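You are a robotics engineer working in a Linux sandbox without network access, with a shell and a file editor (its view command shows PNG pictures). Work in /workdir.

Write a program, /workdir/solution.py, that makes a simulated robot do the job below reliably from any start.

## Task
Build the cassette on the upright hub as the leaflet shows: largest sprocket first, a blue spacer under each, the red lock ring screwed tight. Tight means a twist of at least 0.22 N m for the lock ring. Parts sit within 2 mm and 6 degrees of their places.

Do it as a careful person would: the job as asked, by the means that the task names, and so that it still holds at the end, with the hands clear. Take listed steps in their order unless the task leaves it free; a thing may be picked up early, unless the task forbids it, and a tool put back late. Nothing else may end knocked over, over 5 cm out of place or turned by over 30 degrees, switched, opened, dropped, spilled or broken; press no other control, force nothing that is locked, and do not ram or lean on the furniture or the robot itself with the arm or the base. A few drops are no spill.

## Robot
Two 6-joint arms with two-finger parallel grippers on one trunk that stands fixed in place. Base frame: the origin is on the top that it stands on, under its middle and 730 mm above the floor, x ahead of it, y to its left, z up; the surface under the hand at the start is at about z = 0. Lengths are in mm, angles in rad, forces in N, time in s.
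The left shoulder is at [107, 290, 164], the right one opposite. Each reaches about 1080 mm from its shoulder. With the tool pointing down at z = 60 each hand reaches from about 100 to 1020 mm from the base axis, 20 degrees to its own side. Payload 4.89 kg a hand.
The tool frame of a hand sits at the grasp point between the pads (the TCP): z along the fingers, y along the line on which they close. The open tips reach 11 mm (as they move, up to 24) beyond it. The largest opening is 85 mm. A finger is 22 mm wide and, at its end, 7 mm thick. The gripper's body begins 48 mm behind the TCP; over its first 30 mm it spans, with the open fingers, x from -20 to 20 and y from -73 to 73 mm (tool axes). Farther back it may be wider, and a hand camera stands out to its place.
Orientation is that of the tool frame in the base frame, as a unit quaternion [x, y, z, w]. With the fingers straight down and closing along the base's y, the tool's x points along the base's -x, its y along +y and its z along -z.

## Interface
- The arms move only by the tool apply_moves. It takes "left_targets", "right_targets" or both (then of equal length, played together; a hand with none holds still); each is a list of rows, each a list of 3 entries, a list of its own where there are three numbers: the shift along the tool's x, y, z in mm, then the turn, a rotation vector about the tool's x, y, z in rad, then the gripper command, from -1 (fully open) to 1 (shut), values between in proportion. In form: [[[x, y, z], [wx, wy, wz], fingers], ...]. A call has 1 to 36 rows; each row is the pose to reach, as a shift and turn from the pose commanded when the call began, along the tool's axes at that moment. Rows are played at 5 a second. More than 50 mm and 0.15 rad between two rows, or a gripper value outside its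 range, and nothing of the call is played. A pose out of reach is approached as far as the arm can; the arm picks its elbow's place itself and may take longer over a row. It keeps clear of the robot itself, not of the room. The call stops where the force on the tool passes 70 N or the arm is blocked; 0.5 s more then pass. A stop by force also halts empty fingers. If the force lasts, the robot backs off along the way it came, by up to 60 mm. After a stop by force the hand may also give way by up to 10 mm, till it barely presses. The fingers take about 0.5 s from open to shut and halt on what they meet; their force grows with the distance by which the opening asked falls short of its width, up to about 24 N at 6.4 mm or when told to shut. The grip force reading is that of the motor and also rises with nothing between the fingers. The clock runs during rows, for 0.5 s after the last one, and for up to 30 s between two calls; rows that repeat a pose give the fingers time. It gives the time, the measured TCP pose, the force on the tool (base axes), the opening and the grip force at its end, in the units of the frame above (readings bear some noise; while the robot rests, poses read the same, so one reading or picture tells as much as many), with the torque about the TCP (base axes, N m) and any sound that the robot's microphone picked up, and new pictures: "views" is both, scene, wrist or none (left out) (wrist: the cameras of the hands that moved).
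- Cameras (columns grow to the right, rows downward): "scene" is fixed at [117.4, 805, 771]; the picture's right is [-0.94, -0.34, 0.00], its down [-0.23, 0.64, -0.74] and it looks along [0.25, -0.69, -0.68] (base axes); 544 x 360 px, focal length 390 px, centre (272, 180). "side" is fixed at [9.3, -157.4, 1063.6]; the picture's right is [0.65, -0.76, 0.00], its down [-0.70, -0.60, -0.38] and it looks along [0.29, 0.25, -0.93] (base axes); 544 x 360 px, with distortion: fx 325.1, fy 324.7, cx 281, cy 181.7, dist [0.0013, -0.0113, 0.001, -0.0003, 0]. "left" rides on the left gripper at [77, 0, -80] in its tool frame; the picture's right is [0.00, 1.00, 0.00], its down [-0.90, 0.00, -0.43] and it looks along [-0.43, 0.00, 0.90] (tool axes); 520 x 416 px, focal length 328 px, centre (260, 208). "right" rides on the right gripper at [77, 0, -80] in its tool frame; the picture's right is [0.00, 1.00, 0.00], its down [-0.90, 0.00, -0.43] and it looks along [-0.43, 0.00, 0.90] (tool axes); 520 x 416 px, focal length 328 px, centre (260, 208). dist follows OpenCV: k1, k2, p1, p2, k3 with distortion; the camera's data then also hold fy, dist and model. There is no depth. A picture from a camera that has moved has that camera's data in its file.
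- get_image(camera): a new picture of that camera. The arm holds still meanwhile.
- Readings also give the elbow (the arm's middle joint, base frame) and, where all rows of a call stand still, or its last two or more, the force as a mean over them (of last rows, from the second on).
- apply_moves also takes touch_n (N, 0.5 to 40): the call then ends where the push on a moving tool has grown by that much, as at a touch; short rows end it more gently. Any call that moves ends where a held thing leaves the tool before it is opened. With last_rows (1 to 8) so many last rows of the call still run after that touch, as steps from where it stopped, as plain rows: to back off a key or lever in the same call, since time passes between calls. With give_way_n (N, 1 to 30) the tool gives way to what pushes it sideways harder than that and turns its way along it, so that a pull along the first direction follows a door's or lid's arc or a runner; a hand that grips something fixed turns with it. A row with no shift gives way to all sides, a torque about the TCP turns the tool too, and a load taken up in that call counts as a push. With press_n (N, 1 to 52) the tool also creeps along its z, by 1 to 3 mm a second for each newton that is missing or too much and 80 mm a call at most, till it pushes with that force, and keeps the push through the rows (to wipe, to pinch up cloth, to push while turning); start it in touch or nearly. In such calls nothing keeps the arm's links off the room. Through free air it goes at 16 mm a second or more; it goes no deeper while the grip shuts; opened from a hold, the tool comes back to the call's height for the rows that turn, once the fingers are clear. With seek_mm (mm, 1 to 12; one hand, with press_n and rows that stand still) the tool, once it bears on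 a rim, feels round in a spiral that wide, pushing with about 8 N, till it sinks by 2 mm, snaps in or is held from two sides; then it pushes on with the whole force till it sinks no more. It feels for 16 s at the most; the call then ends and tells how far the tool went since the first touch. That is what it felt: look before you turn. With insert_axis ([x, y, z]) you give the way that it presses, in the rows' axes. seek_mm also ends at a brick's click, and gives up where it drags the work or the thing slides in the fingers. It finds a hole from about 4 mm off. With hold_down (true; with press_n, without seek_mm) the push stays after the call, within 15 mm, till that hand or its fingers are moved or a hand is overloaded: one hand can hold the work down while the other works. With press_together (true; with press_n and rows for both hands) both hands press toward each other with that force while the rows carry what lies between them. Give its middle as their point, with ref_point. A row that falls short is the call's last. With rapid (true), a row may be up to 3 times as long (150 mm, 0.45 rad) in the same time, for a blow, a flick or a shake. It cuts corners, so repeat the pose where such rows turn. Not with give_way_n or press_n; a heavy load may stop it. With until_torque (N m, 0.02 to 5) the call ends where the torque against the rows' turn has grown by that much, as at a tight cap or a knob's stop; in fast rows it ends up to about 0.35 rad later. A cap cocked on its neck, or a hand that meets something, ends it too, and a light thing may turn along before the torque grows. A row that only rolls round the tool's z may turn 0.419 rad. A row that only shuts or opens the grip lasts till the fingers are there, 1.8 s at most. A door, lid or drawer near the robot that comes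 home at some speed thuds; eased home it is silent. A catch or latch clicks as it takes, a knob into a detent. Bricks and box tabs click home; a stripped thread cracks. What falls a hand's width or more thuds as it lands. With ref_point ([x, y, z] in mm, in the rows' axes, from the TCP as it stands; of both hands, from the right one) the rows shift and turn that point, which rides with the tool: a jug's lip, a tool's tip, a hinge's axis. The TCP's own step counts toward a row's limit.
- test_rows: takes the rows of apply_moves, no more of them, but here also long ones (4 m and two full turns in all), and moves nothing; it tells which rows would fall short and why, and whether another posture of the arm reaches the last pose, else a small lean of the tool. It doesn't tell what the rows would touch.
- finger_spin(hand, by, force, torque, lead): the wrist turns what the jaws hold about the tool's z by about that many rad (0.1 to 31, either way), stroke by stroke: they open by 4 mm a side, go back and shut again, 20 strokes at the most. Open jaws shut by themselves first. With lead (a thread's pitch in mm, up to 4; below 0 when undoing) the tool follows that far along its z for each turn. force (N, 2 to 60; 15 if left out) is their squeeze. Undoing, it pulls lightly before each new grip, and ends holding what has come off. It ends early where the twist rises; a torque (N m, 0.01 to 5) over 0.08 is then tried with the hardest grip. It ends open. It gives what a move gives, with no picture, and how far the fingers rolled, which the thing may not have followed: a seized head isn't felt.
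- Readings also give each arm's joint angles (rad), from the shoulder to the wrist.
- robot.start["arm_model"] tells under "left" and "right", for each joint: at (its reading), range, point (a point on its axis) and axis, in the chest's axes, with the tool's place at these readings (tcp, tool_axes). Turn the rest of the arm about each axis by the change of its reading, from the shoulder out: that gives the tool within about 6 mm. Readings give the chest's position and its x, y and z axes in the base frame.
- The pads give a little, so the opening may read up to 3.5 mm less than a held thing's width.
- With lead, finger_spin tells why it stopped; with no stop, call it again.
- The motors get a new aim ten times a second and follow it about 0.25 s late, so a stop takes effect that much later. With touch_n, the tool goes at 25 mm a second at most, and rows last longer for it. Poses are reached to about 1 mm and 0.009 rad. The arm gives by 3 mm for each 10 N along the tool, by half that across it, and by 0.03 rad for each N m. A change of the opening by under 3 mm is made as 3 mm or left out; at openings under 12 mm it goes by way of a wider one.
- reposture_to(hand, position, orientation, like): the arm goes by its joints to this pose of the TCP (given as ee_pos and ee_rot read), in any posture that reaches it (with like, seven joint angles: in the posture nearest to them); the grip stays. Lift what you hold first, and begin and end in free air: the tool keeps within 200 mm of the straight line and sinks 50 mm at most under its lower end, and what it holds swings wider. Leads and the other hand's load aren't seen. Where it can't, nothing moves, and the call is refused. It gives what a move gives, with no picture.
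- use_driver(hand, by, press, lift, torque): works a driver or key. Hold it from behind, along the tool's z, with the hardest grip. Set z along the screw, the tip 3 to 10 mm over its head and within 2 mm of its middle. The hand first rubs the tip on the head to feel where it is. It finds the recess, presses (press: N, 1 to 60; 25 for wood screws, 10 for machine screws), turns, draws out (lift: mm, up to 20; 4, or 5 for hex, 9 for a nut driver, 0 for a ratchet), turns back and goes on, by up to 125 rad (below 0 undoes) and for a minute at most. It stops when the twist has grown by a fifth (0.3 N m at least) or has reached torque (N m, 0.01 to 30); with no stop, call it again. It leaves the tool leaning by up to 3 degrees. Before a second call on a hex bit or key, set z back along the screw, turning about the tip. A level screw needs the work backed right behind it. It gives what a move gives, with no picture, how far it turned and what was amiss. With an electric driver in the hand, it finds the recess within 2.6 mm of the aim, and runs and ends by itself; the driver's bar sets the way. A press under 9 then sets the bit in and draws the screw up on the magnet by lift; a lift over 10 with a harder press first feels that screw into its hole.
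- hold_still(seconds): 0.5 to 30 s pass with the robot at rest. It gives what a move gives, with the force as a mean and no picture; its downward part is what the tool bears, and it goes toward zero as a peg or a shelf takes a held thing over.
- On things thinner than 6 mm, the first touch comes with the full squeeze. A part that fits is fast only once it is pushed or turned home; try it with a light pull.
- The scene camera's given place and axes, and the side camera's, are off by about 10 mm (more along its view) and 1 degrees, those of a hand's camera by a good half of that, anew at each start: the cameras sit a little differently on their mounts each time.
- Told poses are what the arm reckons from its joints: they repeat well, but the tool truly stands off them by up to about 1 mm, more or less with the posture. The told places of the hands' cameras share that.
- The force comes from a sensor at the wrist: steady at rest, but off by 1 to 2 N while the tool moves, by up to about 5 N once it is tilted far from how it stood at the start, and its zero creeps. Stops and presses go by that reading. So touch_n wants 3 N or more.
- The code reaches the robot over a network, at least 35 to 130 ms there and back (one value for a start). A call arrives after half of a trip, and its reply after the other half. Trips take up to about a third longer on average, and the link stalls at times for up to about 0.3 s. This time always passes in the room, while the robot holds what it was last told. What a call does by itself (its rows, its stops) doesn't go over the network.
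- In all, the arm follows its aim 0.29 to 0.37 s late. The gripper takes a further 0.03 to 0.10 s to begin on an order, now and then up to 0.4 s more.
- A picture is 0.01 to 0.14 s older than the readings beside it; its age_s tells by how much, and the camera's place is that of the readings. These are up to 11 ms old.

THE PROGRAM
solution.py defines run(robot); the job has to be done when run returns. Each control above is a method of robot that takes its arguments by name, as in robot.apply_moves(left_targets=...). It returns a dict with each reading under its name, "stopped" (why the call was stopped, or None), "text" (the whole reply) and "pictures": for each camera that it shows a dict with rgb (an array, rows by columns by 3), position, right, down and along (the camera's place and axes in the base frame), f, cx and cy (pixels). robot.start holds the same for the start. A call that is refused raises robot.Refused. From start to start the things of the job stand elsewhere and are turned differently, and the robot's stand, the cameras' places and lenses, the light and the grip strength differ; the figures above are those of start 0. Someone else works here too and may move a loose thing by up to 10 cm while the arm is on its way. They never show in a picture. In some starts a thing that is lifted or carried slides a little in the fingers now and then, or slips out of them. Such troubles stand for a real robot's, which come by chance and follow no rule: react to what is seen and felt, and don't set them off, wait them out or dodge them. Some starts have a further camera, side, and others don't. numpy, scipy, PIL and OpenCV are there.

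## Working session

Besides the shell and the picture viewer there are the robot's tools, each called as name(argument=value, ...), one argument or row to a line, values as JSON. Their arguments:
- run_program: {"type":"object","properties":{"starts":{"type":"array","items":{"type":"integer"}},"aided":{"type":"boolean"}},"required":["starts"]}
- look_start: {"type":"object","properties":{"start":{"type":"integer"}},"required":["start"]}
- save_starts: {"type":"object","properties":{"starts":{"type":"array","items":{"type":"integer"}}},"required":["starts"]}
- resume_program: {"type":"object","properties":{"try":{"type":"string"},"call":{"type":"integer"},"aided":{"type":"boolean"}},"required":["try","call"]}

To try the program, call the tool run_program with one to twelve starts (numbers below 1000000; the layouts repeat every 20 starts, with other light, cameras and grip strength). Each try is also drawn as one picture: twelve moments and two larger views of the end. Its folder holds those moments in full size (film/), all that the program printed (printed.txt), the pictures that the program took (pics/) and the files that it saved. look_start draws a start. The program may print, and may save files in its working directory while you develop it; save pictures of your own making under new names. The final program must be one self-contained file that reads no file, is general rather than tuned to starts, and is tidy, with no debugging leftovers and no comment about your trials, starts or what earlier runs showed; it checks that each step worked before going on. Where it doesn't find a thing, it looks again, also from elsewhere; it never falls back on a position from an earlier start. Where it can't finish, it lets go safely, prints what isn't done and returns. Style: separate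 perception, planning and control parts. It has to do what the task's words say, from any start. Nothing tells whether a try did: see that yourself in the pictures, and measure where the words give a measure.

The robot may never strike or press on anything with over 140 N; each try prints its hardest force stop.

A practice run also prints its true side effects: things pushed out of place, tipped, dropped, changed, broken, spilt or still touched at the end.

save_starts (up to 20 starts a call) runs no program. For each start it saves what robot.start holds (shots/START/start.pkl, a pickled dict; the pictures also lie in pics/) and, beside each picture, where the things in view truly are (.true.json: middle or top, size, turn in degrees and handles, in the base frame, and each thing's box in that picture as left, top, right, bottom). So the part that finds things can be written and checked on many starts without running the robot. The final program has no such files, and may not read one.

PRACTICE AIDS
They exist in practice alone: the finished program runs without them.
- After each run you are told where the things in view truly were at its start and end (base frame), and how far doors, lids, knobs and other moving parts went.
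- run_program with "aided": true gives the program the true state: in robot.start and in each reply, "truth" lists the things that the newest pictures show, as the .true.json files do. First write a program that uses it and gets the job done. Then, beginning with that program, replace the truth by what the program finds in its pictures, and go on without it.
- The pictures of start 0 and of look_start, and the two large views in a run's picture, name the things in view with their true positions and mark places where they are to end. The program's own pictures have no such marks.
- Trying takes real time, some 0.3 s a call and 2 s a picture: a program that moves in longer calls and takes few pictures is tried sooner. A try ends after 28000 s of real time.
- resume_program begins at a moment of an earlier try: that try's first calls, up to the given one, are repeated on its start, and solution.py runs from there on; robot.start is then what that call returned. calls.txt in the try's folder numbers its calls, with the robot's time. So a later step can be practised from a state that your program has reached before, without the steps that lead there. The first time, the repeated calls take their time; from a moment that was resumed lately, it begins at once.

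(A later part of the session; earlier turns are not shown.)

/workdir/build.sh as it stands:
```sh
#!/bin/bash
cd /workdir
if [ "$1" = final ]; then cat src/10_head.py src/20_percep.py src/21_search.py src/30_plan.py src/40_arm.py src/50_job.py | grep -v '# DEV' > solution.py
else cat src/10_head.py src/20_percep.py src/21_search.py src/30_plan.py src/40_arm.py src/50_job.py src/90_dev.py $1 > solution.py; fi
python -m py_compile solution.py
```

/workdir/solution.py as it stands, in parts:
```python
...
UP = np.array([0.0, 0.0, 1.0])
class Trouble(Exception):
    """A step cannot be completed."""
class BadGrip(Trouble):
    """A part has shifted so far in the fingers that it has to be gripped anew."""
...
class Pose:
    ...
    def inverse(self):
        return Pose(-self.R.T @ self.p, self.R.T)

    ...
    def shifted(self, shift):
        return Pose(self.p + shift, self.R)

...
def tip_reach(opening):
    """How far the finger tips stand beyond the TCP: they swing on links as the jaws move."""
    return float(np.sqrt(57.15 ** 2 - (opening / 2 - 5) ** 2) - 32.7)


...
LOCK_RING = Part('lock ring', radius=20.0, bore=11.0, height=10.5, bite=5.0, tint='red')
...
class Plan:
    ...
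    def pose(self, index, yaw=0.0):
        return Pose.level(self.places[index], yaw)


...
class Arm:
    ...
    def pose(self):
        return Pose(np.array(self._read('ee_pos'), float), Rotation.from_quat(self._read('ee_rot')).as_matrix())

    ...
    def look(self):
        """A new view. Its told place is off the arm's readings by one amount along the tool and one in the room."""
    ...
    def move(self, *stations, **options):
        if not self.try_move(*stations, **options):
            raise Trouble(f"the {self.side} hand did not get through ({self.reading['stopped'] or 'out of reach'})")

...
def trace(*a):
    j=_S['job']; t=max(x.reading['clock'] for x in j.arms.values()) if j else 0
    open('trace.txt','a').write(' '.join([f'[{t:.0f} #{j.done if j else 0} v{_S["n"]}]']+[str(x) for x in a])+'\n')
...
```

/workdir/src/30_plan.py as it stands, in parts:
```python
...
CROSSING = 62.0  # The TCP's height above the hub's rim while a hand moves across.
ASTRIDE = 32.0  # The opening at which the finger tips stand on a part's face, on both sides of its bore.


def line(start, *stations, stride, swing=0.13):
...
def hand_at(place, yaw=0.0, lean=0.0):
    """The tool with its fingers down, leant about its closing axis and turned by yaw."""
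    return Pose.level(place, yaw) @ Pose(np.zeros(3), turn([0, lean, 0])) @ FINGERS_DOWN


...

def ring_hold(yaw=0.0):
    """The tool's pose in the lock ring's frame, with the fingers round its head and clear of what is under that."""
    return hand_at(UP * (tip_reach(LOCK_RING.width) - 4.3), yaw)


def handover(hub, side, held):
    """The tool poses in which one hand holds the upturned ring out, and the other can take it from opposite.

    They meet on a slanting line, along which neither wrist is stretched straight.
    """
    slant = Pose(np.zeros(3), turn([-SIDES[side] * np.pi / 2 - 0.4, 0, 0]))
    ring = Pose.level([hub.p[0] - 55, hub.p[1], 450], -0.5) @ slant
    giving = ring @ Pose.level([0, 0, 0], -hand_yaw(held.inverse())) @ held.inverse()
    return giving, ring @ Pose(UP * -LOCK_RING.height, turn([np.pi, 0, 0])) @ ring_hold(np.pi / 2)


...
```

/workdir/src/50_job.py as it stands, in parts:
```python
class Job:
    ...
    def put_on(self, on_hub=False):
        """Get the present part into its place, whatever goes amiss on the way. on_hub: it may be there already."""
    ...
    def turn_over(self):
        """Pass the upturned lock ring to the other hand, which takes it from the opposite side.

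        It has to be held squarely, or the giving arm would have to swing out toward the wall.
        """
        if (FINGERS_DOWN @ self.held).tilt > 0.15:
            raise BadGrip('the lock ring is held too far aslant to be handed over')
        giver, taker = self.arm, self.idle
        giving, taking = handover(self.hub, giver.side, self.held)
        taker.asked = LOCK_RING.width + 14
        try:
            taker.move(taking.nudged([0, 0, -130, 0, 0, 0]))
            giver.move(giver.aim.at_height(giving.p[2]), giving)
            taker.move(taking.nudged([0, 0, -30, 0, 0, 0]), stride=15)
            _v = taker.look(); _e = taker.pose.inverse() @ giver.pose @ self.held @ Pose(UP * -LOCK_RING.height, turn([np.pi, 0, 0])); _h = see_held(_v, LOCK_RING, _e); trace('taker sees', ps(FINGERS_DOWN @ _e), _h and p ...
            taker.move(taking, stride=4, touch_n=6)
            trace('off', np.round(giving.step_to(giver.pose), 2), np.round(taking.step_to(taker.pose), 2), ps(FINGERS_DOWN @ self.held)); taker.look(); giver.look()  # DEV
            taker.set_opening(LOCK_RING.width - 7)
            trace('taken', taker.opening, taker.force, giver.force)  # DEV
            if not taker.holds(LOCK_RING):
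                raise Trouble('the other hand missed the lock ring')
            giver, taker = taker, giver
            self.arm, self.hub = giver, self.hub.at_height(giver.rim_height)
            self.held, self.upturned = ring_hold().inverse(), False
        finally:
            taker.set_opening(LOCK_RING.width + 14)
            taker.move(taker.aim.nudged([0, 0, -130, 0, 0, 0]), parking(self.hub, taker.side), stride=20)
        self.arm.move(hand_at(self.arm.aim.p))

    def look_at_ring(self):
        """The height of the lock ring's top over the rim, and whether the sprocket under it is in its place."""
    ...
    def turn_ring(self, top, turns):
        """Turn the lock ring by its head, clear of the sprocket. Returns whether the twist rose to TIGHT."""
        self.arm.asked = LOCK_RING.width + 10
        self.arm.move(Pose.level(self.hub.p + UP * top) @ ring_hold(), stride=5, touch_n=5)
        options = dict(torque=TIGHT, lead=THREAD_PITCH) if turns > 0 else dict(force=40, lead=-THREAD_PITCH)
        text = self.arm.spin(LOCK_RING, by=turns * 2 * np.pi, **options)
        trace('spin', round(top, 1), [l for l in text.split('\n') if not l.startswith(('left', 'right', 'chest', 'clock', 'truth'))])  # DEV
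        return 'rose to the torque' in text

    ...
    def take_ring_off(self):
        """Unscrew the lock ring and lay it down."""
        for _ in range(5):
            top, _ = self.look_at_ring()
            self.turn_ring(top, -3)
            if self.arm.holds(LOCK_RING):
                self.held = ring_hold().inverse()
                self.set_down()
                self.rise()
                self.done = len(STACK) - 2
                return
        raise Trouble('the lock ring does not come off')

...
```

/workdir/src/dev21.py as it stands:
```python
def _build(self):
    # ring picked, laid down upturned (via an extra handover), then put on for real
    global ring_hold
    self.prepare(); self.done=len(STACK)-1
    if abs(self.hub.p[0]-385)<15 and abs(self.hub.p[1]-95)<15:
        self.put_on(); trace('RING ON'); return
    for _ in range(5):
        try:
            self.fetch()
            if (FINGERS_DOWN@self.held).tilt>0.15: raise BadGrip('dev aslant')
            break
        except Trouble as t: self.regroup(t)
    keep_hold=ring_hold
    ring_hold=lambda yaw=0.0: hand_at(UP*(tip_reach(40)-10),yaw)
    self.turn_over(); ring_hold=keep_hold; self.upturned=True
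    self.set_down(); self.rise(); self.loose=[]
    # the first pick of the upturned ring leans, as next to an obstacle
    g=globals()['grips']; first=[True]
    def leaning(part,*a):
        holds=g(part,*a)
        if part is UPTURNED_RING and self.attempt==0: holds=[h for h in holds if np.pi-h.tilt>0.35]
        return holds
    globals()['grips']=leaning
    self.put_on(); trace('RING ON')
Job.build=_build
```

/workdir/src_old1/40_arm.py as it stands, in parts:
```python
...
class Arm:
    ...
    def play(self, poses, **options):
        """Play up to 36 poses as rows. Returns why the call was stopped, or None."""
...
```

run_program(
  starts=[2,8],
  aided=true,
)

```text
start 2: the program ran to its end; ended at 293 s after 182 calls; force stops 0; side effects: none; picture: runs/055_start2/film.png
truly, at the start (base frame, mm): cassette spacer middle [270.0, 185.0, 26.0], turned -90.0 degrees; eighteen tooth sprocket middle [467.0, -90.0, 25.0], turned -90.0 degrees; cassette spacer middle [270.0, 275.0, 26.0], turned -90.0 degrees; seventeen tooth sprocket middle [263.0, -195.0, 25.0], turned -73.0 degrees; cassette spacer middle [270.0, 365.0, 26.0], turned -90.0 degrees; sixteen tooth sprocket middle [467.0, -300.0, 25.0], turned -56.0 degrees; cassette spacer middle [365.0, 185.0, 26.0], turned -90.0 degrees; fifteen tooth sprocket middle [365.0, -195.0, 25.0], turned -39.0 degrees; cassette spacer middle [365.0, 275.0, 26.0], turned -90.0 degrees; fourteen tooth sprocket middle [467.0, -195.0, 25.0], turned -22.0 degrees; cassette spacer middle [365.0, 365.0, 26.0], turned -90.0 degrees; thirteen tooth sprocket middle [263.0, -90.0, 25.0], turned -5.0 degrees; cassette spacer middle [460.0, 185.0, 26.0], turned -90.0 degrees; twelve tooth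 sprocket middle [365.0, -300.0, 25.0], turned 12.0 degrees; cassette spacer middle [460.0, 275.0, 26.0], turned -90.0 degrees; eleven tooth sprocket middle [365.0, -90.0, 25.0], turned 29.0 degrees
truly, at the end (base frame, mm): cassette spacer middle [270.0, 185.0, 26.0], turned -90.0 degrees; eighteen tooth sprocket middle [467.0, -90.0, 25.0], turned -90.0 degrees; cassette spacer middle [270.0, 275.0, 26.0], turned -90.0 degrees; seventeen tooth sprocket middle [263.0, -195.0, 25.0], turned -73.0 degrees; cassette spacer middle [270.0, 365.0, 26.0], turned -90.0 degrees; sixteen tooth sprocket middle [467.0, -300.0, 25.0], turned -56.0 degrees; cassette spacer middle [365.0, 185.0, 26.0], turned -90.0 degrees; fifteen tooth sprocket middle [365.0, -195.0, 25.0], turned -39.0 degrees; cassette spacer middle [365.0, 275.0, 26.0], turned -90.0 degrees; fourteen tooth sprocket middle [467.0, -195.0, 25.0], turned -22.0 degrees; cassette spacer middle [365.0, 365.0, 26.0], turned -90.0 degrees; thirteen tooth sprocket middle [263.0, -90.0, 25.0], turned -5.0 degrees; cassette spacer middle [460.0, 185.0, 26.0], turned -90.0 degrees; twelve tooth sprocket middle [365.0, -300.0, 25.0], turned 12.0 degrees; cassette spacer middle [460.0, 275.0, 26.0], turned -90.0 degrees; eleven tooth sprocket middle [365.0, -90.0, 25.0], turned 29.0 degrees
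Trying again: the lock ring is held too far aslant to be handed over.
The cassette is built and the lock ring is tight.

start 8: the program ran to its end; ended at 308 s after 202 calls; force stops 0; side effects: none; picture: runs/055_start8/film.png
truly, at the start (base frame, mm): cassette spacer middle [270.0, 185.0, 26.0], turned -90.0 degrees; eighteen tooth sprocket middle [467.0, -90.0, 25.0], turned -90.0 degrees; cassette spacer middle [270.0, 275.0, 26.0], turned -90.0 degrees; seventeen tooth sprocket middle [263.0, -195.0, 25.0], turned -73.0 degrees; cassette spacer middle [270.0, 365.0, 26.0], turned -90.0 degrees; sixteen tooth sprocket middle [467.0, -300.0, 25.0], turned -56.0 degrees; cassette spacer middle [365.0, 185.0, 26.0], turned -90.0 degrees; fifteen tooth sprocket middle [365.0, -195.0, 25.0], turned -39.0 degrees; cassette spacer middle [365.0, 275.0, 26.0], turned -90.0 degrees; fourteen tooth sprocket middle [467.0, -195.0, 25.0], turned -22.0 degrees; cassette spacer middle [365.0, 365.0, 26.0], turned -90.0 degrees; thirteen tooth sprocket middle [263.0, -90.0, 25.0], turned -5.0 degrees; cassette spacer middle [460.0, 185.0, 26.0], turned -90.0 degrees; twelve tooth sprocket middle [365.0, -300.0, 25.0], turned 12.0 degrees; cassette spacer middle [460.0, 275.0, 26.0], turned -90.0 degrees; eleven tooth sprocket middle [365.0, -90.0, 25.0], turned 29.0 degrees
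truly, at the end (base frame, mm): cassette spacer middle [270.0, 185.0, 26.0], turned -90.0 degrees; eighteen tooth sprocket middle [467.0, -90.0, 25.0], turned -90.0 degrees; cassette spacer middle [270.0, 275.0, 26.0], turned -90.0 degrees; seventeen tooth sprocket middle [263.0, -195.0, 25.0], turned -73.0 degrees; cassette spacer middle [270.0, 365.0, 26.0], turned -90.0 degrees; sixteen tooth sprocket middle [467.0, -300.0, 25.0], turned -56.0 degrees; cassette spacer middle [365.0, 185.0, 26.0], turned -90.0 degrees; fifteen tooth sprocket middle [365.0, -195.0, 25.0], turned -39.0 degrees; cassette spacer middle [365.0, 275.0, 26.0], turned -90.0 degrees; fourteen tooth sprocket middle [467.0, -195.0, 25.0], turned -22.0 degrees; cassette spacer middle [365.0, 365.0, 26.0], turned -90.0 degrees; thirteen tooth sprocket middle [263.0, -90.0, 25.0], turned -5.0 degrees; cassette spacer middle [460.0, 185.0, 26.0], turned -90.0 degrees; twelve tooth sprocket middle [365.0, -300.0, 25.0], turned 12.0 degrees; cassette spacer middle [460.0, 275.0, 26.0], turned -90.0 degrees; eleven tooth sprocket middle [365.0, -90.0, 25.0], turned 29.0 degrees
Trying again: the lock ring is not where it was.
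Trying again: the lock ring is held too far aslant to be handed over.
The cassette is built and the lock ring is tight.
```

```bash
cd /workdir; for d in runs/055_*; do echo "== $d"; grep -vE "mount|felt|\] hub |on hub|under|survey|side up" $d/trace.txt | cut -c1-220 | head -30; done
```

```text
== runs/055_start2
[110 #16 v20] pick lock ring [536.2, 300.9, 12.3] y-0.1 t[14.8, -0.1] hand 0 0.26
[116 #16 v20] grip 39.4 bite 4.8 [0.3 0.6 0.8] [ 0.2  0.3 -0.4]
[129 #16 v21] taker sees [0.9, -0.2, -42.7] y-89.3 t[-0.2, -0.5] [-1.6, 0.1, -45.8] y-89.4 t[-6.8, 0.7]
[132 #16 v21] off [-0.04 -0.72 -0.16 -0.   -0.01  0.  ] [ 0.01 -0.32 -0.45  0.    0.    0.  ] [0.2, -0.4, -17.7] y-0.5 t[0.0, 0.2]
[134 #16 v23] taken 39.4 [-2.4  2.3  1.7] [2.5 1.5 2.5]
[153 #16 v23] stop right [264.5, 45.4, 36.7] y-9.8 t[-0.2, -0.1] [0.4 0.3 0.6] stopped in row 21 (right hand): the force on the tool changed by as much as was asked; the commanded pose now lies on the row's line, as far 
[193 #16 v30] pick upturned lock ring [264.8, 45.8, 22.1] y-0.1 t[0.0, 0.0] hand 0 0.4
[196 #16 v30] stop left [259.6, 45.8, 36.1] y0.1 t[-22.5, 0.2] [-0.9 -0.1  0.5] stopped in row 6 (left hand): the force on the tool changed by as much as was asked; the commanded pose now lies on the row's line, as far a
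[199 #16 v30] grip 39.4 bite 10.1 [-1.2  0.   3.1] [-1.2 -0.1 -3.4]
[201 #16 v30] TROUBLE the lock ring is held too far aslant to be handed over
[242 #16 v38] pick upturned lock ring [266.0, 46.2, 21.7] y-0.8 t[0.0, 0.0] hand 15 0.0
[248 #16 v38] grip 39.4 bite 9.7 [0.  0.4 0.3] [ 0.1 -0.4 -0.6]
[261 #16 v39] taker sees [0.5, -1.0, -45.1] y-73.8 t[-0.6, -0.3] [-0.2, -0.2, -43.8] y-74.0 t[3.2, -1.2]
[264 #16 v39] off [-1.58 -0.12  1.3  -0.   -0.01  0.  ] [ 0.01 -0.96  1.15 -0.    0.01  0.  ] [-0.1, 0.5, -12.8] y-16.2 t[0.1, 0.2]
[266 #16 v41] taken 39.4 [-2.2  2.1  1.7] [2.7 0.9 2.6]
[278 #16 v42] held [1.2, -0.0, -18.2] y-0.0 t[-1.6, -0.3]
[280 #16 v43] held [1.1, -0.1, -18.1] y-0.0 t[-1.8, -0.3]
[284 #16 v43] stop right [384.8, 45.2, 162.8] y-10.0 t[1.9, -0.2] [1.9 1.7 0.4] stopped in row 12 (right hand): the force on the tool changed by as much as was asked; the commanded pose now lies on the row's line, as far
[284 #16 v43] ring down 1.3 [1.9 1.7 0.4]
[288 #17 v44] RING ON
== runs/055_start8
[108 #16 v20] TROUBLE the lock ring is not where it was
[137 #16 v27] pick lock ring [425.9, 352.0, 21.7] y-0.0 t[0.0, 0.0] hand 0 0.0
[143 #16 v27] grip 39.3 bite 5.6 [-0.2  0.1  0.6] [ 0.3 -1.   0.5]
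[156 #16 v28] taker sees [0.2, 0.1, -42.3] y-89.9 t[-0.2, -0.0] [1.2, -0.1, -45.3] y-89.9 t[1.8, -0.9]
[159 #16 v28] off [-0.23 -0.26 -0.4   0.    0.   -0.  ] [-0.63 -0.41 -0.21  0.    0.   -0.  ] [0.3, 1.0, -16.8] y-0.2 t[0.2, -0.0]
[161 #16 v30] taken 39.3 [-0.8 -0.8 -1.2] [-4.2  1.4 -5.5]
[207 #16 v36] pick upturned lock ring [264.2, 45.4, 22.1] y2.9 t[0.0, 0.0] hand 0 0.4
[211 #16 v36] stop left [269.9, 44.7, 36.3] y0.4 t[22.5, 0.2] [ 1.1 -0.1 -0.6] stopped in row 7 (left hand): the force on the tool changed by as much as was asked; the commanded pose now lies on the row's line, as far al
[213 #16 v36] grip 39.9 bite 9.9 [ 0.6 -0.3  1.3] [ 1.2 -0.8 -3.6]
[216 #16 v36] TROUBLE the lock ring is held too far aslant to be handed over
[257 #16 v44] pick upturned lock ring [264.7, 44.6, 21.9] y1.1 t[0.0, 0.0] hand 15 0.0
[263 #16 v44] grip 39.7 bite 9.8 [-0.4  0.5  0.6] [ 0.5  0.3 -0.5]
[277 #16 v45] taker sees [1.0, -0.5, -48.2] y-75.9 t[-0.2, -0.3] [-0.2, 0.3, -48.5] y-76.0 t[2.7, -1.0]
[280 #16 v45] off [ 0.39 -0.09 -0.09 -0.   -0.    0.  ] [ 1.    0.23 -0.44  0.    0.   -0.  ] [0.5, -0.3, -12.7] y-14.1 t[-0.1, 0.0]
[281 #16 v47] taken 39.7 [-0.7 -0.8 -1.3] [-4.8  1.4 -5.5]
[293 #16 v48] held [-0.9, 0.2, -18.5] y-0.0 t[0.9, 0.3]
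[296 #16 v49] held [-0.8, 0.2, -18.8] y0.0 t[0.4, 0.5]
[299 #16 v49] stop right [386.0, 43.1, 169.0] y-9.8 t[-0.8, -0.2] [-0.3 -1.1  3.8] stopped in row 5 (right hand): the force on the tool changed by as much as was asked; the commanded pose now lies on the row's line, as f
[299 #16 v49] ring down 7.0 [-0.3 -1.1  3.8]
[302 #17 v50] RING ON
```

```bash
cd /workdir; python - <<'E'
p='src/30_plan.py'; s=open(p).read()
s=s.replace('''def ring_hold(yaw=0.0):
    """The tool's pose in the lock ring's frame, with the fingers round its head and clear of what is under that."""
    return hand_at(UP * (tip_reach(LOCK_RING.width) - 4.3), yaw)
''','''def ring_hold(bite, yaw=0.0):
    """The tool's pose in the lock ring's frame, with the fingers round its head and their tips bite below its top."""
    return hand_at(UP * (tip_reach(LOCK_RING.width) - bite), yaw)
''')
s=s.replace("ring_hold(np.pi / 2)","ring_hold(TAKING_BITE, np.pi / 2)")
s=s.replace('''on both sides of its bore.
''','''on both sides of its bore.
TURNING_BITE, TAKING_BITE = 4.3, 7.5  # On the lock ring: to stay clear of the sprocket, and to allow for two arms' play.
''',1)
open(p,'w').write(s)
p='src/50_job.py'; s=open(p).read()
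import re
s=re.sub(r"            _v = taker.look\(\).*\n","",s)
s=s.replace('''            taker.move(taking, stride=4, touch_n=6)
''','''            strayed = (giver.pose.p - giving.p) - (taker.pose.p - taker.aim.p)
            taker.move(taking.shifted(strayed), stride=4, touch_n=6)
''')
s=s.replace("; taker.look(); giver.look()  # DEV","  # DEV")
s=s.replace("raise Trouble('the other hand missed the lock ring')","raise BadGrip('the other hand missed the lock ring')")
s=s.replace("self.held, self.upturned = ring_hold().inverse(), False","self.held, self.upturned = ring_hold(TAKING_BITE).inverse(), False")
s=s.replace("@ ring_hold(), stride=5","@ ring_hold(TURNING_BITE), stride=5")
s=s.replace("self.held = ring_hold().inverse()","self.held = ring_hold(TURNING_BITE).inverse()")
open(p,'w').write(s)
s=open('src/dev21.py').read()
s=s.replace("ring_hold=lambda yaw=0.0: hand_at","ring_hold=lambda bite,yaw=0.0: hand_at")
s=s.replace("    if abs(self.hub.p[0]-385)<15 and abs(self.hub.p[1]-95)<15:\n        self.put_on(); trace('RING ON'); return\n","")
s=s.replace("    self.put_on(); trace('RING ON')\nJob","    self.put_on(); trace('RING ON'); top,_=self.look_at_ring(); self.turn_ring(top,0.9); trace('tops',top,self.look_at_ring()[0])\nJob")
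open('src/dev21.py','w').write(s)
E
grep -n "ring_hold" src/[1-5]*.py; ./build.sh final; awk 'length>120{print FILENAME": "FNR": "$0}' solution.py; ./build.sh src/dev21.py
```

```text
src/30_plan.py:184:def ring_hold(bite, yaw=0.0):
src/30_plan.py:197:    return giving, ring @ Pose(UP * -LOCK_RING.height, turn([np.pi, 0, 0])) @ ring_hold(TAKING_BITE, np.pi / 2)
src/50_job.py:437:            self.held, self.upturned = ring_hold(TAKING_BITE).inverse(), False
src/50_job.py:455:        self.arm.move(Pose.level(self.hub.p + UP * top) @ ring_hold(TURNING_BITE), stride=5, touch_n=5)
src/50_job.py:481:                self.held = ring_hold(TURNING_BITE).inverse()
solution.py: 679: TURNING_BITE, TAKING_BITE = 4.3, 7.5  # On the lock ring: to stay clear of the sprocket, and to allow for two arms' play.
```

run_program(
  starts=[2,8,15,6,24,25],
  aided=true,
)

```text
start 2: the program ran to its end; ended at 326 s after 181 calls; force stops 0; side effects: none; picture: runs/056_start2/film.png
truly, at the start (base frame, mm): cassette spacer middle [270.0, 185.0, 26.0], turned -90.0 degrees; eighteen tooth sprocket middle [467.0, -90.0, 25.0], turned -90.0 degrees; cassette spacer middle [270.0, 275.0, 26.0], turned -90.0 degrees; seventeen tooth sprocket middle [263.0, -195.0, 25.0], turned -73.0 degrees; cassette spacer middle [270.0, 365.0, 26.0], turned -90.0 degrees; sixteen tooth sprocket middle [467.0, -300.0, 25.0], turned -56.0 degrees; cassette spacer middle [365.0, 185.0, 26.0], turned -90.0 degrees; fifteen tooth sprocket middle [365.0, -195.0, 25.0], turned -39.0 degrees; cassette spacer middle [365.0, 275.0, 26.0], turned -90.0 degrees; fourteen tooth sprocket middle [467.0, -195.0, 25.0], turned -22.0 degrees; cassette spacer middle [365.0, 365.0,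 26.0], turned -90.0 degrees; thirteen tooth sprocket middle [263.0, -90.0, 25.0], turned -5.0 degrees; cassette spacer middle [460.0, 185.0, 26.0], turned -90.0 degrees; twelve tooth sprocket middle [365.0, -300.0, 25.0], turned 12.0 degrees; cassette spacer middle [460.0, 275.0, 26.0], turned -90.0 degrees; eleven tooth sprocket middle [365.0, -90.0, 25.0], turned 29.0 degrees
truly, at the end (base frame, mm): cassette spacer middle [270.0, 185.0, 26.0], turned -90.0 degrees; eighteen tooth sprocket middle [467.0, -90.0, 25.0], turned -90.0 degrees; cassette spacer middle [270.0, 275.0, 26.0], turned -90.0 degrees; seventeen tooth sprocket middle [263.0, -195.0, 25.0], turned -73.0 degrees; cassette spacer middle [270.0, 365.0, 26.0], turned -90.0 degrees; sixteen tooth sprocket middle [467.0, -300.0, 25.0], turned -56.0 degrees; cassette spacer middle [365.0, 185.0, 26.0], turned -90.0 degrees; fifteen tooth sprocket middle [365.0, -195.0, 25.0], turned -39.0 degrees; cassette spacer middle [365.0, 275.0, 26.0], turned -90.0 degrees; fourteen tooth sprocket middle [467.0, -195.0, 25.0], turned -22.0 degrees; cassette spacer middle [365.0, 365.0, 26.0], turned -90.0 degrees; thirteen tooth sprocket middle [263.0, -90.0, 25.0], turned -5.0 degrees; cassette spacer middle [460.0, 185.0, 26.0], turned -90.0 degrees; twelve tooth sprocket middle [365.0, -300.0, 25.0], turned 12.0 degrees; cassette spacer middle [460.0, 275.0, 26.0], turned -90.0 degrees; eleven tooth sprocket middle [365.0, -90.0, 25.0], turned 29.0 degrees
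Trying again: the lock ring is held too far aslant to be handed over.
The cassette is built and the lock ring is tight.

start 8: the program ran to its end; ended at 343 s after 186 calls; force stops 0; side effects: none; picture: runs/056_start8/film.png
truly, at the start (base frame, mm): cassette spacer middle [270.0, 185.0, 26.0], turned -90.0 degrees; eighteen tooth sprocket middle [467.0, -90.0, 25.0], turned -90.0 degrees; cassette spacer middle [270.0, 275.0, 26.0], turned -90.0 degrees; seventeen tooth sprocket middle [263.0, -195.0, 25.0], turned -73.0 degrees; cassette spacer middle [270.0, 365.0, 26.0], turned -90.0 degrees; sixteen tooth sprocket middle [467.0, -300.0, 25.0], turned -56.0 degrees; cassette spacer middle [365.0, 185.0, 26.0], turned -90.0 degrees; fifteen tooth sprocket middle [365.0, -195.0, 25.0], turned -39.0 degrees; cassette spacer middle [365.0, 275.0, 26.0], turned -90.0 degrees; fourteen tooth sprocket middle [467.0, -195.0, 25.0], turned -22.0 degrees; cassette spacer middle [365.0, 365.0, 26.0], turned -90.0 degrees; thirteen tooth sprocket middle [263.0, -90.0, 25.0], turned -5.0 degrees; cassette spacer middle [460.0, 185.0, 26.0], turned -90.0 degrees; twelve tooth sprocket middle [365.0, -300.0, 25.0], turned 12.0 degrees; cassette spacer middle [460.0, 275.0, 26.0], turned -90.0 degrees; eleven tooth sprocket middle [365.0, -90.0, 25.0], turned 29.0 degrees
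truly, at the end (base frame, mm): cassette spacer middle [270.0, 185.0, 26.0], turned -90.0 degrees; eighteen tooth sprocket middle [467.0, -90.0, 25.0], turned -90.0 degrees; cassette spacer middle [270.0, 275.0, 26.0], turned -90.0 degrees; seventeen tooth sprocket middle [263.0, -195.0, 25.0], turned -73.0 degrees; cassette spacer middle [270.0, 365.0, 26.0], turned -90.0 degrees; sixteen tooth sprocket middle [467.0, -300.0, 25.0], turned -56.0 degrees; cassette spacer middle [365.0, 185.0, 26.0], turned -90.0 degrees; fifteen tooth sprocket middle [365.0, -195.0, 25.0], turned -39.0 degrees; cassette spacer middle [365.0, 275.0, 26.0], turned -90.0 degrees; fourteen tooth sprocket middle [467.0, -195.0, 25.0], turned -22.0 degrees; cassette spacer middle [365.0, 365.0, 26.0], turned -90.0 degrees; thirteen tooth sprocket middle [263.0, -90.0, 25.0], turned -5.0 degrees; cassette spacer middle [460.0, 185.0, 26.0], turned -90.0 degrees; twelve tooth sprocket middle [365.0, -300.0, 25.0], turned 12.0 degrees; cassette spacer middle [460.0, 275.0, 26.0], turned -90.0 degrees; eleven tooth sprocket middle [365.0, -90.0, 25.0], turned 29.0 degrees
Trying again: the lock ring is held too far aslant to be handed over.
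The cassette is built and the lock ring is tight.

start 15: the program ran to its end; ended at 345 s after 186 calls; force stops 0; side effects: none; picture: runs/056_start15/film.png
truly, at the start (base frame, mm): cassette spacer middle [220.0, 235.0, 26.0], turned -90.0 degrees; eighteen tooth sprocket middle [417.0, -40.0, 25.0], turned -90.0 degrees; cassette spacer middle [220.0, 325.0, 26.0], turned -90.0 degrees; seventeen tooth sprocket middle [213.0, -145.0, 25.0], turned -73.0 degrees; cassette spacer middle [220.0, 415.0, 26.0], turned -90.0 degrees; sixteen tooth sprocket middle [417.0, -250.0, 25.0], turned -56.0 degrees; cassette spacer middle [315.0, 235.0, 26.0], turned -90.0 degrees; fifteen tooth sprocket middle [315.0, -145.0, 25.0], turned -39.0 degrees; cassette spacer middle [315.0, 325.0, 26.0], turned -90.0 degrees; fourteen tooth sprocket middle [417.0, -145.0, 25.0], turned -22.0 degrees; cassette spacer middle [315.0, 415.0, 26.0], turned -90.0 degrees; thirteen tooth sprocket middle [213.0, -40.0, 25.0], turned -5.0 degrees; cassette spacer middle [410.0, 235.0, 26.0], turned -90.0 degrees; twelve tooth sprocket middle [315.0, -250.0, 25.0], turned 12.0 degrees; cassette spacer middle [410.0, 325.0, 26.0], turned -90.0 degrees; eleven tooth sprocket middle [315.0, -40.0, 25.0], turned 29.0 degrees
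truly, at the end (base frame, mm): cassette spacer middle [220.0, 235.0, 26.0], turned -90.0 degrees; eighteen tooth sprocket middle [417.0, -40.0, 25.0], turned -90.0 degrees; cassette spacer middle [220.0, 325.0, 26.0], turned -90.0 degrees; seventeen tooth sprocket middle [213.0, -145.0, 25.0], turned -73.0 degrees; cassette spacer middle [220.0, 415.0, 26.0], turned -90.0 degrees; sixteen tooth sprocket middle [417.0, -250.0, 25.0], turned -56.0 degrees; cassette spacer middle [315.0, 235.0, 26.0], turned -90.0 degrees; fifteen tooth sprocket middle [315.0, -145.0, 25.0], turned -39.0 degrees; cassette spacer middle [315.0, 325.0, 26.0], turned -90.0 degrees; fourteen tooth sprocket middle [417.0, -145.0, 25.0], turned -22.0 degrees; cassette spacer middle [315.0, 415.0, 26.0], turned -90.0 degrees; thirteen tooth sprocket middle [213.0, -40.0, 25.0], turned -5.0 degrees; cassette spacer middle [410.0, 235.0, 26.0], turned -90.0 degrees; twelve tooth sprocket middle [315.0, -250.0, 25.0], turned 12.0 degrees; cassette spacer middle [410.0, 325.0, 26.0], turned -90.0 degrees; eleven tooth sprocket middle [315.0, -40.0, 25.0], turned 29.0 degrees
Trying again: the lock ring is held too far aslant to be handed over.
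The cassette is built and the lock ring is tight.

start 6: the program ran to its end; ended at 172 s after 92 calls; force stops 0; side effects: none; picture: runs/056_start6/film.png
truly, at the start (base frame, mm): cassette spacer middle [270.0, 235.0, 26.0], turned -90.0 degrees; eighteen tooth sprocket middle [467.0, -40.0, 25.0], turned -90.0 degrees; cassette spacer middle [270.0, 325.0, 26.0], turned -90.0 degrees; seventeen tooth sprocket middle [263.0, -145.0, 25.0], turned -73.0 degrees; cassette spacer middle [270.0, 415.0, 26.0], turned -90.0 degrees; sixteen tooth sprocket middle [467.0, -250.0, 25.0], turned -56.0 degrees; cassette spacer middle [365.0, 235.0, 26.0], turned -90.0 degrees; fifteen tooth sprocket middle [365.0, -145.0, 25.0], turned -39.0 degrees; cassette spacer middle [365.0, 325.0, 26.0], turned -90.0 degrees; fourteen tooth sprocket middle [467.0, -145.0, 25.0], turned -22.0 degrees; cassette spacer middle [365.0, 415.0, 26.0], turned -90.0 degrees; cassette spacer middle [460.0, 235.0, 26.0], turned -90.0 degrees; twelve tooth sprocket middle [365.0, -250.0, 25.0], turned 12.0 degrees; cassette spacer middle [460.0, 325.0, 26.0], turned -90.0 degrees; eleven tooth sprocket middle [365.0, -40.0, 25.0], turned 29.0 degrees; lock ring middle [404.0, 506.0, 12.0], turned 170.0 degrees
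truly, at the end (base frame, mm): cassette spacer middle [270.0, 235.0, 26.0], turned -90.0 degrees; eighteen tooth sprocket middle [467.0, -40.0, 25.0], turned -90.0 degrees; cassette spacer middle [270.0, 325.0, 26.0], turned -90.0 degrees; seventeen tooth sprocket middle [263.0, -145.0, 25.0], turned -73.0 degrees; cassette spacer middle [270.0, 415.0, 26.0], turned -90.0 degrees; sixteen tooth sprocket middle [467.0, -250.0, 25.0], turned -56.0 degrees; cassette spacer middle [365.0, 235.0, 26.0], turned -90.0 degrees; fifteen tooth sprocket middle [365.0, -145.0, 25.0], turned -39.0 degrees; cassette spacer middle [365.0, 325.0, 26.0], turned -90.0 degrees; fourteen tooth sprocket middle [467.0, -145.0, 25.0], turned -22.0 degrees; cassette spacer middle [365.0, 415.0, 26.0], turned -90.0 degrees; thirteen tooth sprocket middle [263.0, -40.0, 25.0], turned -5.0 degrees; cassette spacer middle [460.0, 235.0, 26.0], turned -90.0 degrees; twelve tooth sprocket middle [365.0, -250.0, 25.0], turned 12.0 degrees; cassette spacer middle [460.0, 325.0, 26.0], turned -90.0 degrees; eleven tooth sprocket middle [365.0, -40.0, 25.0], turned 29.0 degrees
Not done (the other hand missed the lock ring): not on the hub: lock ring; the lock ring is not known to be tight.

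start 24: the program ran to its end; ended at 325 s after 182 calls; force stops 0; side effects: none; picture: runs/056_start24/film.png
truly, at the start (base frame, mm): cassette spacer middle [270.0, 235.0, 26.0], turned -90.0 degrees; eighteen tooth sprocket middle [467.0, -40.0, 25.0], turned -90.0 degrees; cassette spacer middle [270.0, 325.0, 26.0], turned -90.0 degrees; seventeen tooth sprocket middle [263.0, -145.0, 25.0], turned -73.0 degrees; cassette spacer middle [270.0, 415.0, 26.0], turned -90.0 degrees; sixteen tooth sprocket middle [467.0, -250.0, 25.0], turned -56.0 degrees; cassette spacer middle [365.0, 235.0, 26.0], turned -90.0 degrees; fifteen tooth sprocket middle [365.0, -145.0, 25.0], turned -39.0 degrees; cassette spacer middle [365.0, 325.0, 26.0], turned -90.0 degrees; fourteen tooth sprocket middle [467.0, -145.0, 25.0], turned -22.0 degrees; cassette spacer middle [365.0, 415.0, 26.0], turned -90.0 degrees; thirteen tooth sprocket middle [263.0, -40.0, 25.0], turned -5.0 degrees; cassette spacer middle [460.0, 235.0, 26.0], turned -90.0 degrees; twelve tooth sprocket middle [365.0, -250.0, 25.0], turned 12.0 degrees; cassette spacer middle [460.0, 325.0, 26.0], turned -90.0 degrees; eleven tooth sprocket middle [365.0, -40.0, 25.0], turned 29.0 degrees
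truly, at the end (base frame, mm): cassette spacer middle [270.0, 235.0, 26.0], turned -90.0 degrees; eighteen tooth sprocket middle [467.0, -40.0, 25.0], turned -90.0 degrees; cassette spacer middle [270.0, 325.0, 26.0], turned -90.0 degrees; seventeen tooth sprocket middle [263.0, -145.0, 25.0], turned -73.0 degrees; cassette spacer middle [270.0, 415.0, 26.0], turned -90.0 degrees; sixteen tooth sprocket middle [467.0, -250.0, 25.0], turned -56.0 degrees; cassette spacer middle [365.0, 235.0, 26.0], turned -90.0 degrees; fifteen tooth sprocket middle [365.0, -145.0, 25.0], turned -39.0 degrees; cassette spacer middle [365.0, 325.0, 26.0], turned -90.0 degrees; fourteen tooth sprocket middle [467.0, -145.0, 25.0], turned -22.0 degrees; cassette spacer middle [365.0, 415.0, 26.0], turned -90.0 degrees; thirteen tooth sprocket middle [263.0, -40.0, 25.0], turned -5.0 degrees; cassette spacer middle [460.0, 235.0, 26.0], turned -90.0 degrees; twelve tooth sprocket middle [365.0, -250.0, 25.0], turned 12.0 degrees; cassette spacer middle [460.0, 325.0, 26.0], turned -90.0 degrees; eleven tooth sprocket middle [365.0, -40.0, 25.0], turned 29.0 degrees
Trying again: the lock ring is held too far aslant to be handed over.
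The cassette is built and the lock ring is tight.

start 25: the program ran to its end; ended at 378 s after 213 calls; force stops 0; side effects: none; picture: runs/056_start25/film.png
truly, at the start (base frame, mm): cassette spacer middle [220.0, 235.0, 26.0], turned -90.0 degrees; eighteen tooth sprocket middle [417.0, -40.0, 25.0], turned -90.0 degrees; cassette spacer middle [220.0, 325.0, 26.0], turned -90.0 degrees; seventeen tooth sprocket middle [213.0, -145.0, 25.0], turned -73.0 degrees; cassette spacer middle [220.0, 415.0, 26.0], turned -90.0 degrees; sixteen tooth sprocket middle [417.0, -250.0, 25.0], turned -56.0 degrees; cassette spacer middle [315.0, 235.0, 26.0], turned -90.0 degrees; fifteen tooth sprocket middle [315.0, -145.0, 25.0], turned -39.0 degrees; cassette spacer middle [315.0, 325.0, 26.0], turned -90.0 degrees; fourteen tooth sprocket middle [417.0, -145.0, 25.0], turned -22.0 degrees; cassette spacer middle [315.0, 415.0, 26.0], turned -90.0 degrees; thirteen tooth sprocket middle [213.0, -40.0, 25.0], turned -5.0 degrees; cassette spacer middle [410.0, 235.0, 26.0], turned -90.0 degrees; twelve tooth sprocket middle [315.0, -250.0, 25.0], turned 12.0 degrees; cassette spacer middle [410.0, 325.0, 26.0], turned -90.0 degrees; eleven tooth sprocket middle [315.0, -40.0, 25.0], turned 29.0 degrees
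truly, at the end (base frame, mm): cassette spacer middle [220.0, 235.0, 26.0], turned -90.0 degrees; eighteen tooth sprocket middle [417.0, -40.0, 25.0], turned -90.0 degrees; cassette spacer middle [220.0, 325.0, 26.0], turned -90.0 degrees; seventeen tooth sprocket middle [213.0, -145.0, 25.0], turned -73.0 degrees; cassette spacer middle [220.0, 415.0, 26.0], turned -90.0 degrees; sixteen tooth sprocket middle [417.0, -250.0, 25.0], turned -56.0 degrees; cassette spacer middle [315.0, 235.0, 26.0], turned -90.0 degrees; fifteen tooth sprocket middle [315.0, -145.0, 25.0], turned -39.0 degrees; cassette spacer middle [315.0, 325.0, 26.0], turned -90.0 degrees; fourteen tooth sprocket middle [417.0, -145.0, 25.0], turned -22.0 degrees; cassette spacer middle [315.0, 415.0, 26.0], turned -90.0 degrees; thirteen tooth sprocket middle [213.0, -40.0, 25.0], turned -5.0 degrees; cassette spacer middle [410.0, 235.0, 26.0], turned -90.0 degrees; twelve tooth sprocket middle [315.0, -250.0, 25.0], turned 12.0 degrees; cassette spacer middle [410.0, 325.0, 26.0], turned -90.0 degrees; eleven tooth sprocket middle [315.0, -40.0, 25.0], turned 29.0 degrees
Trying again: dev aslant.
Trying again: the lock ring is held too far aslant to be handed over.
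The cassette is built and the lock ring is tight.
```

```bash
cd /workdir; for d in runs/056_*; do echo "== $d"; grep -E "TROUBLE|taken|off|held \[|RING|tops|ring down" $d/trace.txt | cut -c1-150 | head -30; done
```

```text
== runs/056_start15
[144 #16 v20] off [ 0.33  0.36 -0.08  0.   -0.   -0.  ] [ 0.41  0.39  0.14 -0.   -0.    0.  ] [0.9, 0.3, -16.8] y-89.5 t[-0.1, 0.1]
[145 #16 v20] taken 39.1 [ 1.7 -1.   0.6] [-2.1  3.5  1.6]
[212 #16 v27] TROUBLE the lock ring is held too far aslant to be handed over
[276 #16 v35] off [ 0.08 -0.44 -0.02 -0.   -0.    0.  ] [-0.34 -0.7   0.82  0.    0.   -0.  ] [-1.4, -0.6, -13.0] y0.5 t[0.3, 0.0]
[277 #16 v35] taken 39.1 [ 0.7 -0.3  0.3] [-2.4  2.8  1.2]
[289 #16 v36] held [-0.8, -0.2, -18.0] y0.0 t[-1.2, 0.3]
[292 #16 v37] held [-0.8, -0.2, -17.9] y-0.0 t[-0.9, 0.5]
[296 #16 v37] ring down 1.6 [1.3 0.9 0.7]
[299 #17 v38] RING ON
[338 #17 v40] tops 12.732270775314305 11.889103732566497
== runs/056_start2
[139 #16 v20] off [-0.39 -0.78  0.07 -0.    0.    0.  ] [-1.02  0.11 -0.31  0.   -0.   -0.  ] [-0.2, -0.1, -17.4] y0.0 t[-0.3, -0.0]
[141 #16 v20] taken 39.4 [-1.7  1.8  1.6] [3.2 0.8 2.5]
[196 #16 v26] TROUBLE the lock ring is held too far aslant to be handed over
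[258 #16 v34] off [ 1.12 -0.35 -1.84  0.    0.01  0.  ] [-0.66  0.82  1.59  0.   -0.   -0.  ] [0.3, -0.4, -13.1] y-16.5 t[0.1, -0.1]
[260 #16 v34] taken 39.4 [-2.9  2.5  2.5] [2.4 0.8 2.4]
[272 #16 v35] held [-2.0, 0.0, -15.2] y-0.0 t[0.6, 0.6]
[274 #16 v36] held [-2.1, 0.1, -15.3] y0.0 t[0.1, 0.7]
[277 #16 v36] ring down 4.9 [ 1.   0.  -0.4]
[280 #17 v37] RING ON
[319 #17 v39] tops 12.679648735474018 12.076749129896342
== runs/056_start24
[140 #16 v20] off [-0.78 -0.43 -0.29  0.    0.   -0.  ] [-0.34 -1.12  0.39 -0.   -0.   -0.  ] [-0.2, 0.2, -17.3] y-0.4 t[0.2, -0.0]
[142 #16 v20] taken 40.0 [-1.2  0.8  0.5] [-1.8 -1.7 -2.4]
[197 #16 v26] TROUBLE the lock ring is held too far aslant to be handed over
[261 #16 v34] off [ 0.24  0.28  0.74  0.   -0.   -0.  ] [ 0.35  0.2  -1.33 -0.   -0.01 -0.  ] [-0.7, -1.0, -12.9] y-15.2 t[-0.1, 0.0]
[263 #16 v34] taken 39.3 [ 1.3 -3.3 -1.9] [1.2 0.1 1.3]
[276 #16 v35] held [-1.8, -0.0, -15.2] y0.0 t[1.1, -0.0]
[278 #16 v36] held [-1.8, 0.0, -15.4] y-0.0 t[-0.0, -0.2]
[282 #16 v36] ring down 3.1 [-4.2  2.7 -0.1]
[286 #17 v37] RING ON
[319 #17 v39] tops 12.699707126565812 11.875023763183805
== runs/056_start25
[129 #16 v20] TROUBLE dev aslant
[189 #16 v27] off [-0.03 -0.25 -0.46  0.   -0.    0.  ] [-0.01 -0.35 -0.41  0.    0.01  0.  ] [0.4, -0.2, -17.8] y0.2 t[0.2, 0.2]
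[190 #16 v27] taken 39.1 [-6.5 -0.5 -0.4] [-0.1  0.4 -3.5]
[246 #16 v33] TROUBLE the lock ring is held too far aslant to be handed over
[308 #16 v41] off [-0.77 -0.3   0.04 -0.   -0.   -0.  ] [-0.91 -0.41 -0.91  0.    0.    0.  ] [-0.3, -0.2, -13.0] y-14.9 t[-0.2, 0.3]
[310 #16 v41] taken 40.1 [-5.1 -0.2 -0.8] [-0.2  1.5 -3.4]
[322 #16 v42] held [-2.1, 0.1, -15.2] y-0.0 t[1.4, -0.1]
[325 #16 v43] held [-2.4, 0.0, -15.3] y-0.0 t[0.0, -0.4]
[328 #16 v43] ring down 5.1 [-4.8 -0.9  0.6]
[332 #17 v44] RING ON
[371 #17 v46] tops 12.957163793857035 12.178030623404737
== runs/056_start6
[143 #16 v20] off [ 0.34  0.02 -0.39 -0.    0.    0.  ] [-0.64  0.91  0.57 -0.   -0.   -0.  ] [0.2, 0.4, -17.4] y-89.9 t[-0.2, 0.0]
[144 #16 v20] taken 33.2 [ 5.1  3.8 -4.2] [-0.6 -0.7 -1.2]
== runs/056_start8
[139 #16 v20] off [-0.32 -0.22  0.31 -0.   -0.    0.  ] [-0.77 -0.12  0.12 -0.    0.    0.  ] [0.2, 0.2, -17.3] y-0.2 t[0.1, -0.1]
[140 #16 v20] taken 39.7 [-0.3 -0.8 -1.2] [-4.9  1.8 -5.5]
[208 #16 v27] TROUBLE the lock ring is held too far aslant to be handed over
[272 #16 v35] off [-0.52 -0.13 -0.38 -0.   -0.    0.  ] [ 0.18 -0.5   0.11 -0.    0.    0.  ] [-1.1, -1.0, -12.6] y-15.2 t[0.1, -0.0]
[273 #16 v35] taken 39.9 [ 0.1 -0.2 -1.5] [-5.2  1.  -4.5]
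[285 #16 v36] held [-2.2, 0.0, -15.3] y0.0 t[0.8, -0.4]
[288 #16 v37] held [-2.1, 0.1, -15.5] y-0.0 t[0.4, -0.2]
[292 #16 v37] ring down 3.6 [-0.8 -0.1  0.3]
[296 #17 v38] RING ON
[336 #17 v40] tops 12.768409293499474 12.317747431848375
```

```bash
cd /workdir && cat build.sh && grep -n "TURNING_BITE" src/*.py && ls runs | tail -20 && ls old
```

```text
#!/bin/bash
cd /workdir
if [ "$1" = final ]; then cat src/10_head.py src/20_percep.py src/21_search.py src/30_plan.py src/40_arm.py src/50_job.py | grep -v '# DEV' > solution.py
else cat src/10_head.py src/20_percep.py src/21_search.py src/30_plan.py src/40_arm.py src/50_job.py src/90_dev.py $1 > solution.py; fi
python -m py_compile solution.py
src/30_plan.py:10:TURNING_BITE, TAKING_BITE = 4.3, 7.5  # On the lock ring: to stay clear of the sprocket, and to allow for two arms' play.
src/50_job.py:455:        self.arm.move(Pose.level(self.hub.p + UP * top) @ ring_hold(TURNING_BITE), stride=5, touch_n=5)
src/50_job.py:481:                self.held = ring_hold(TURNING_BITE).inverse()
052_start444406
052_start555500
052_start666603
052_start777711
052_start888814
052_start999916
053_start555500
053_start6
054_start15
054_start2
054_start6
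054_start8
055_start2
055_start8
056_start15
056_start2
056_start24
056_start25
056_start6
056_start8
solution_run045.py
solution_v3_final.py
src_run045
src_v1
src_v2a
src_v2b
src_v2c
src_v2d
src_v3
```

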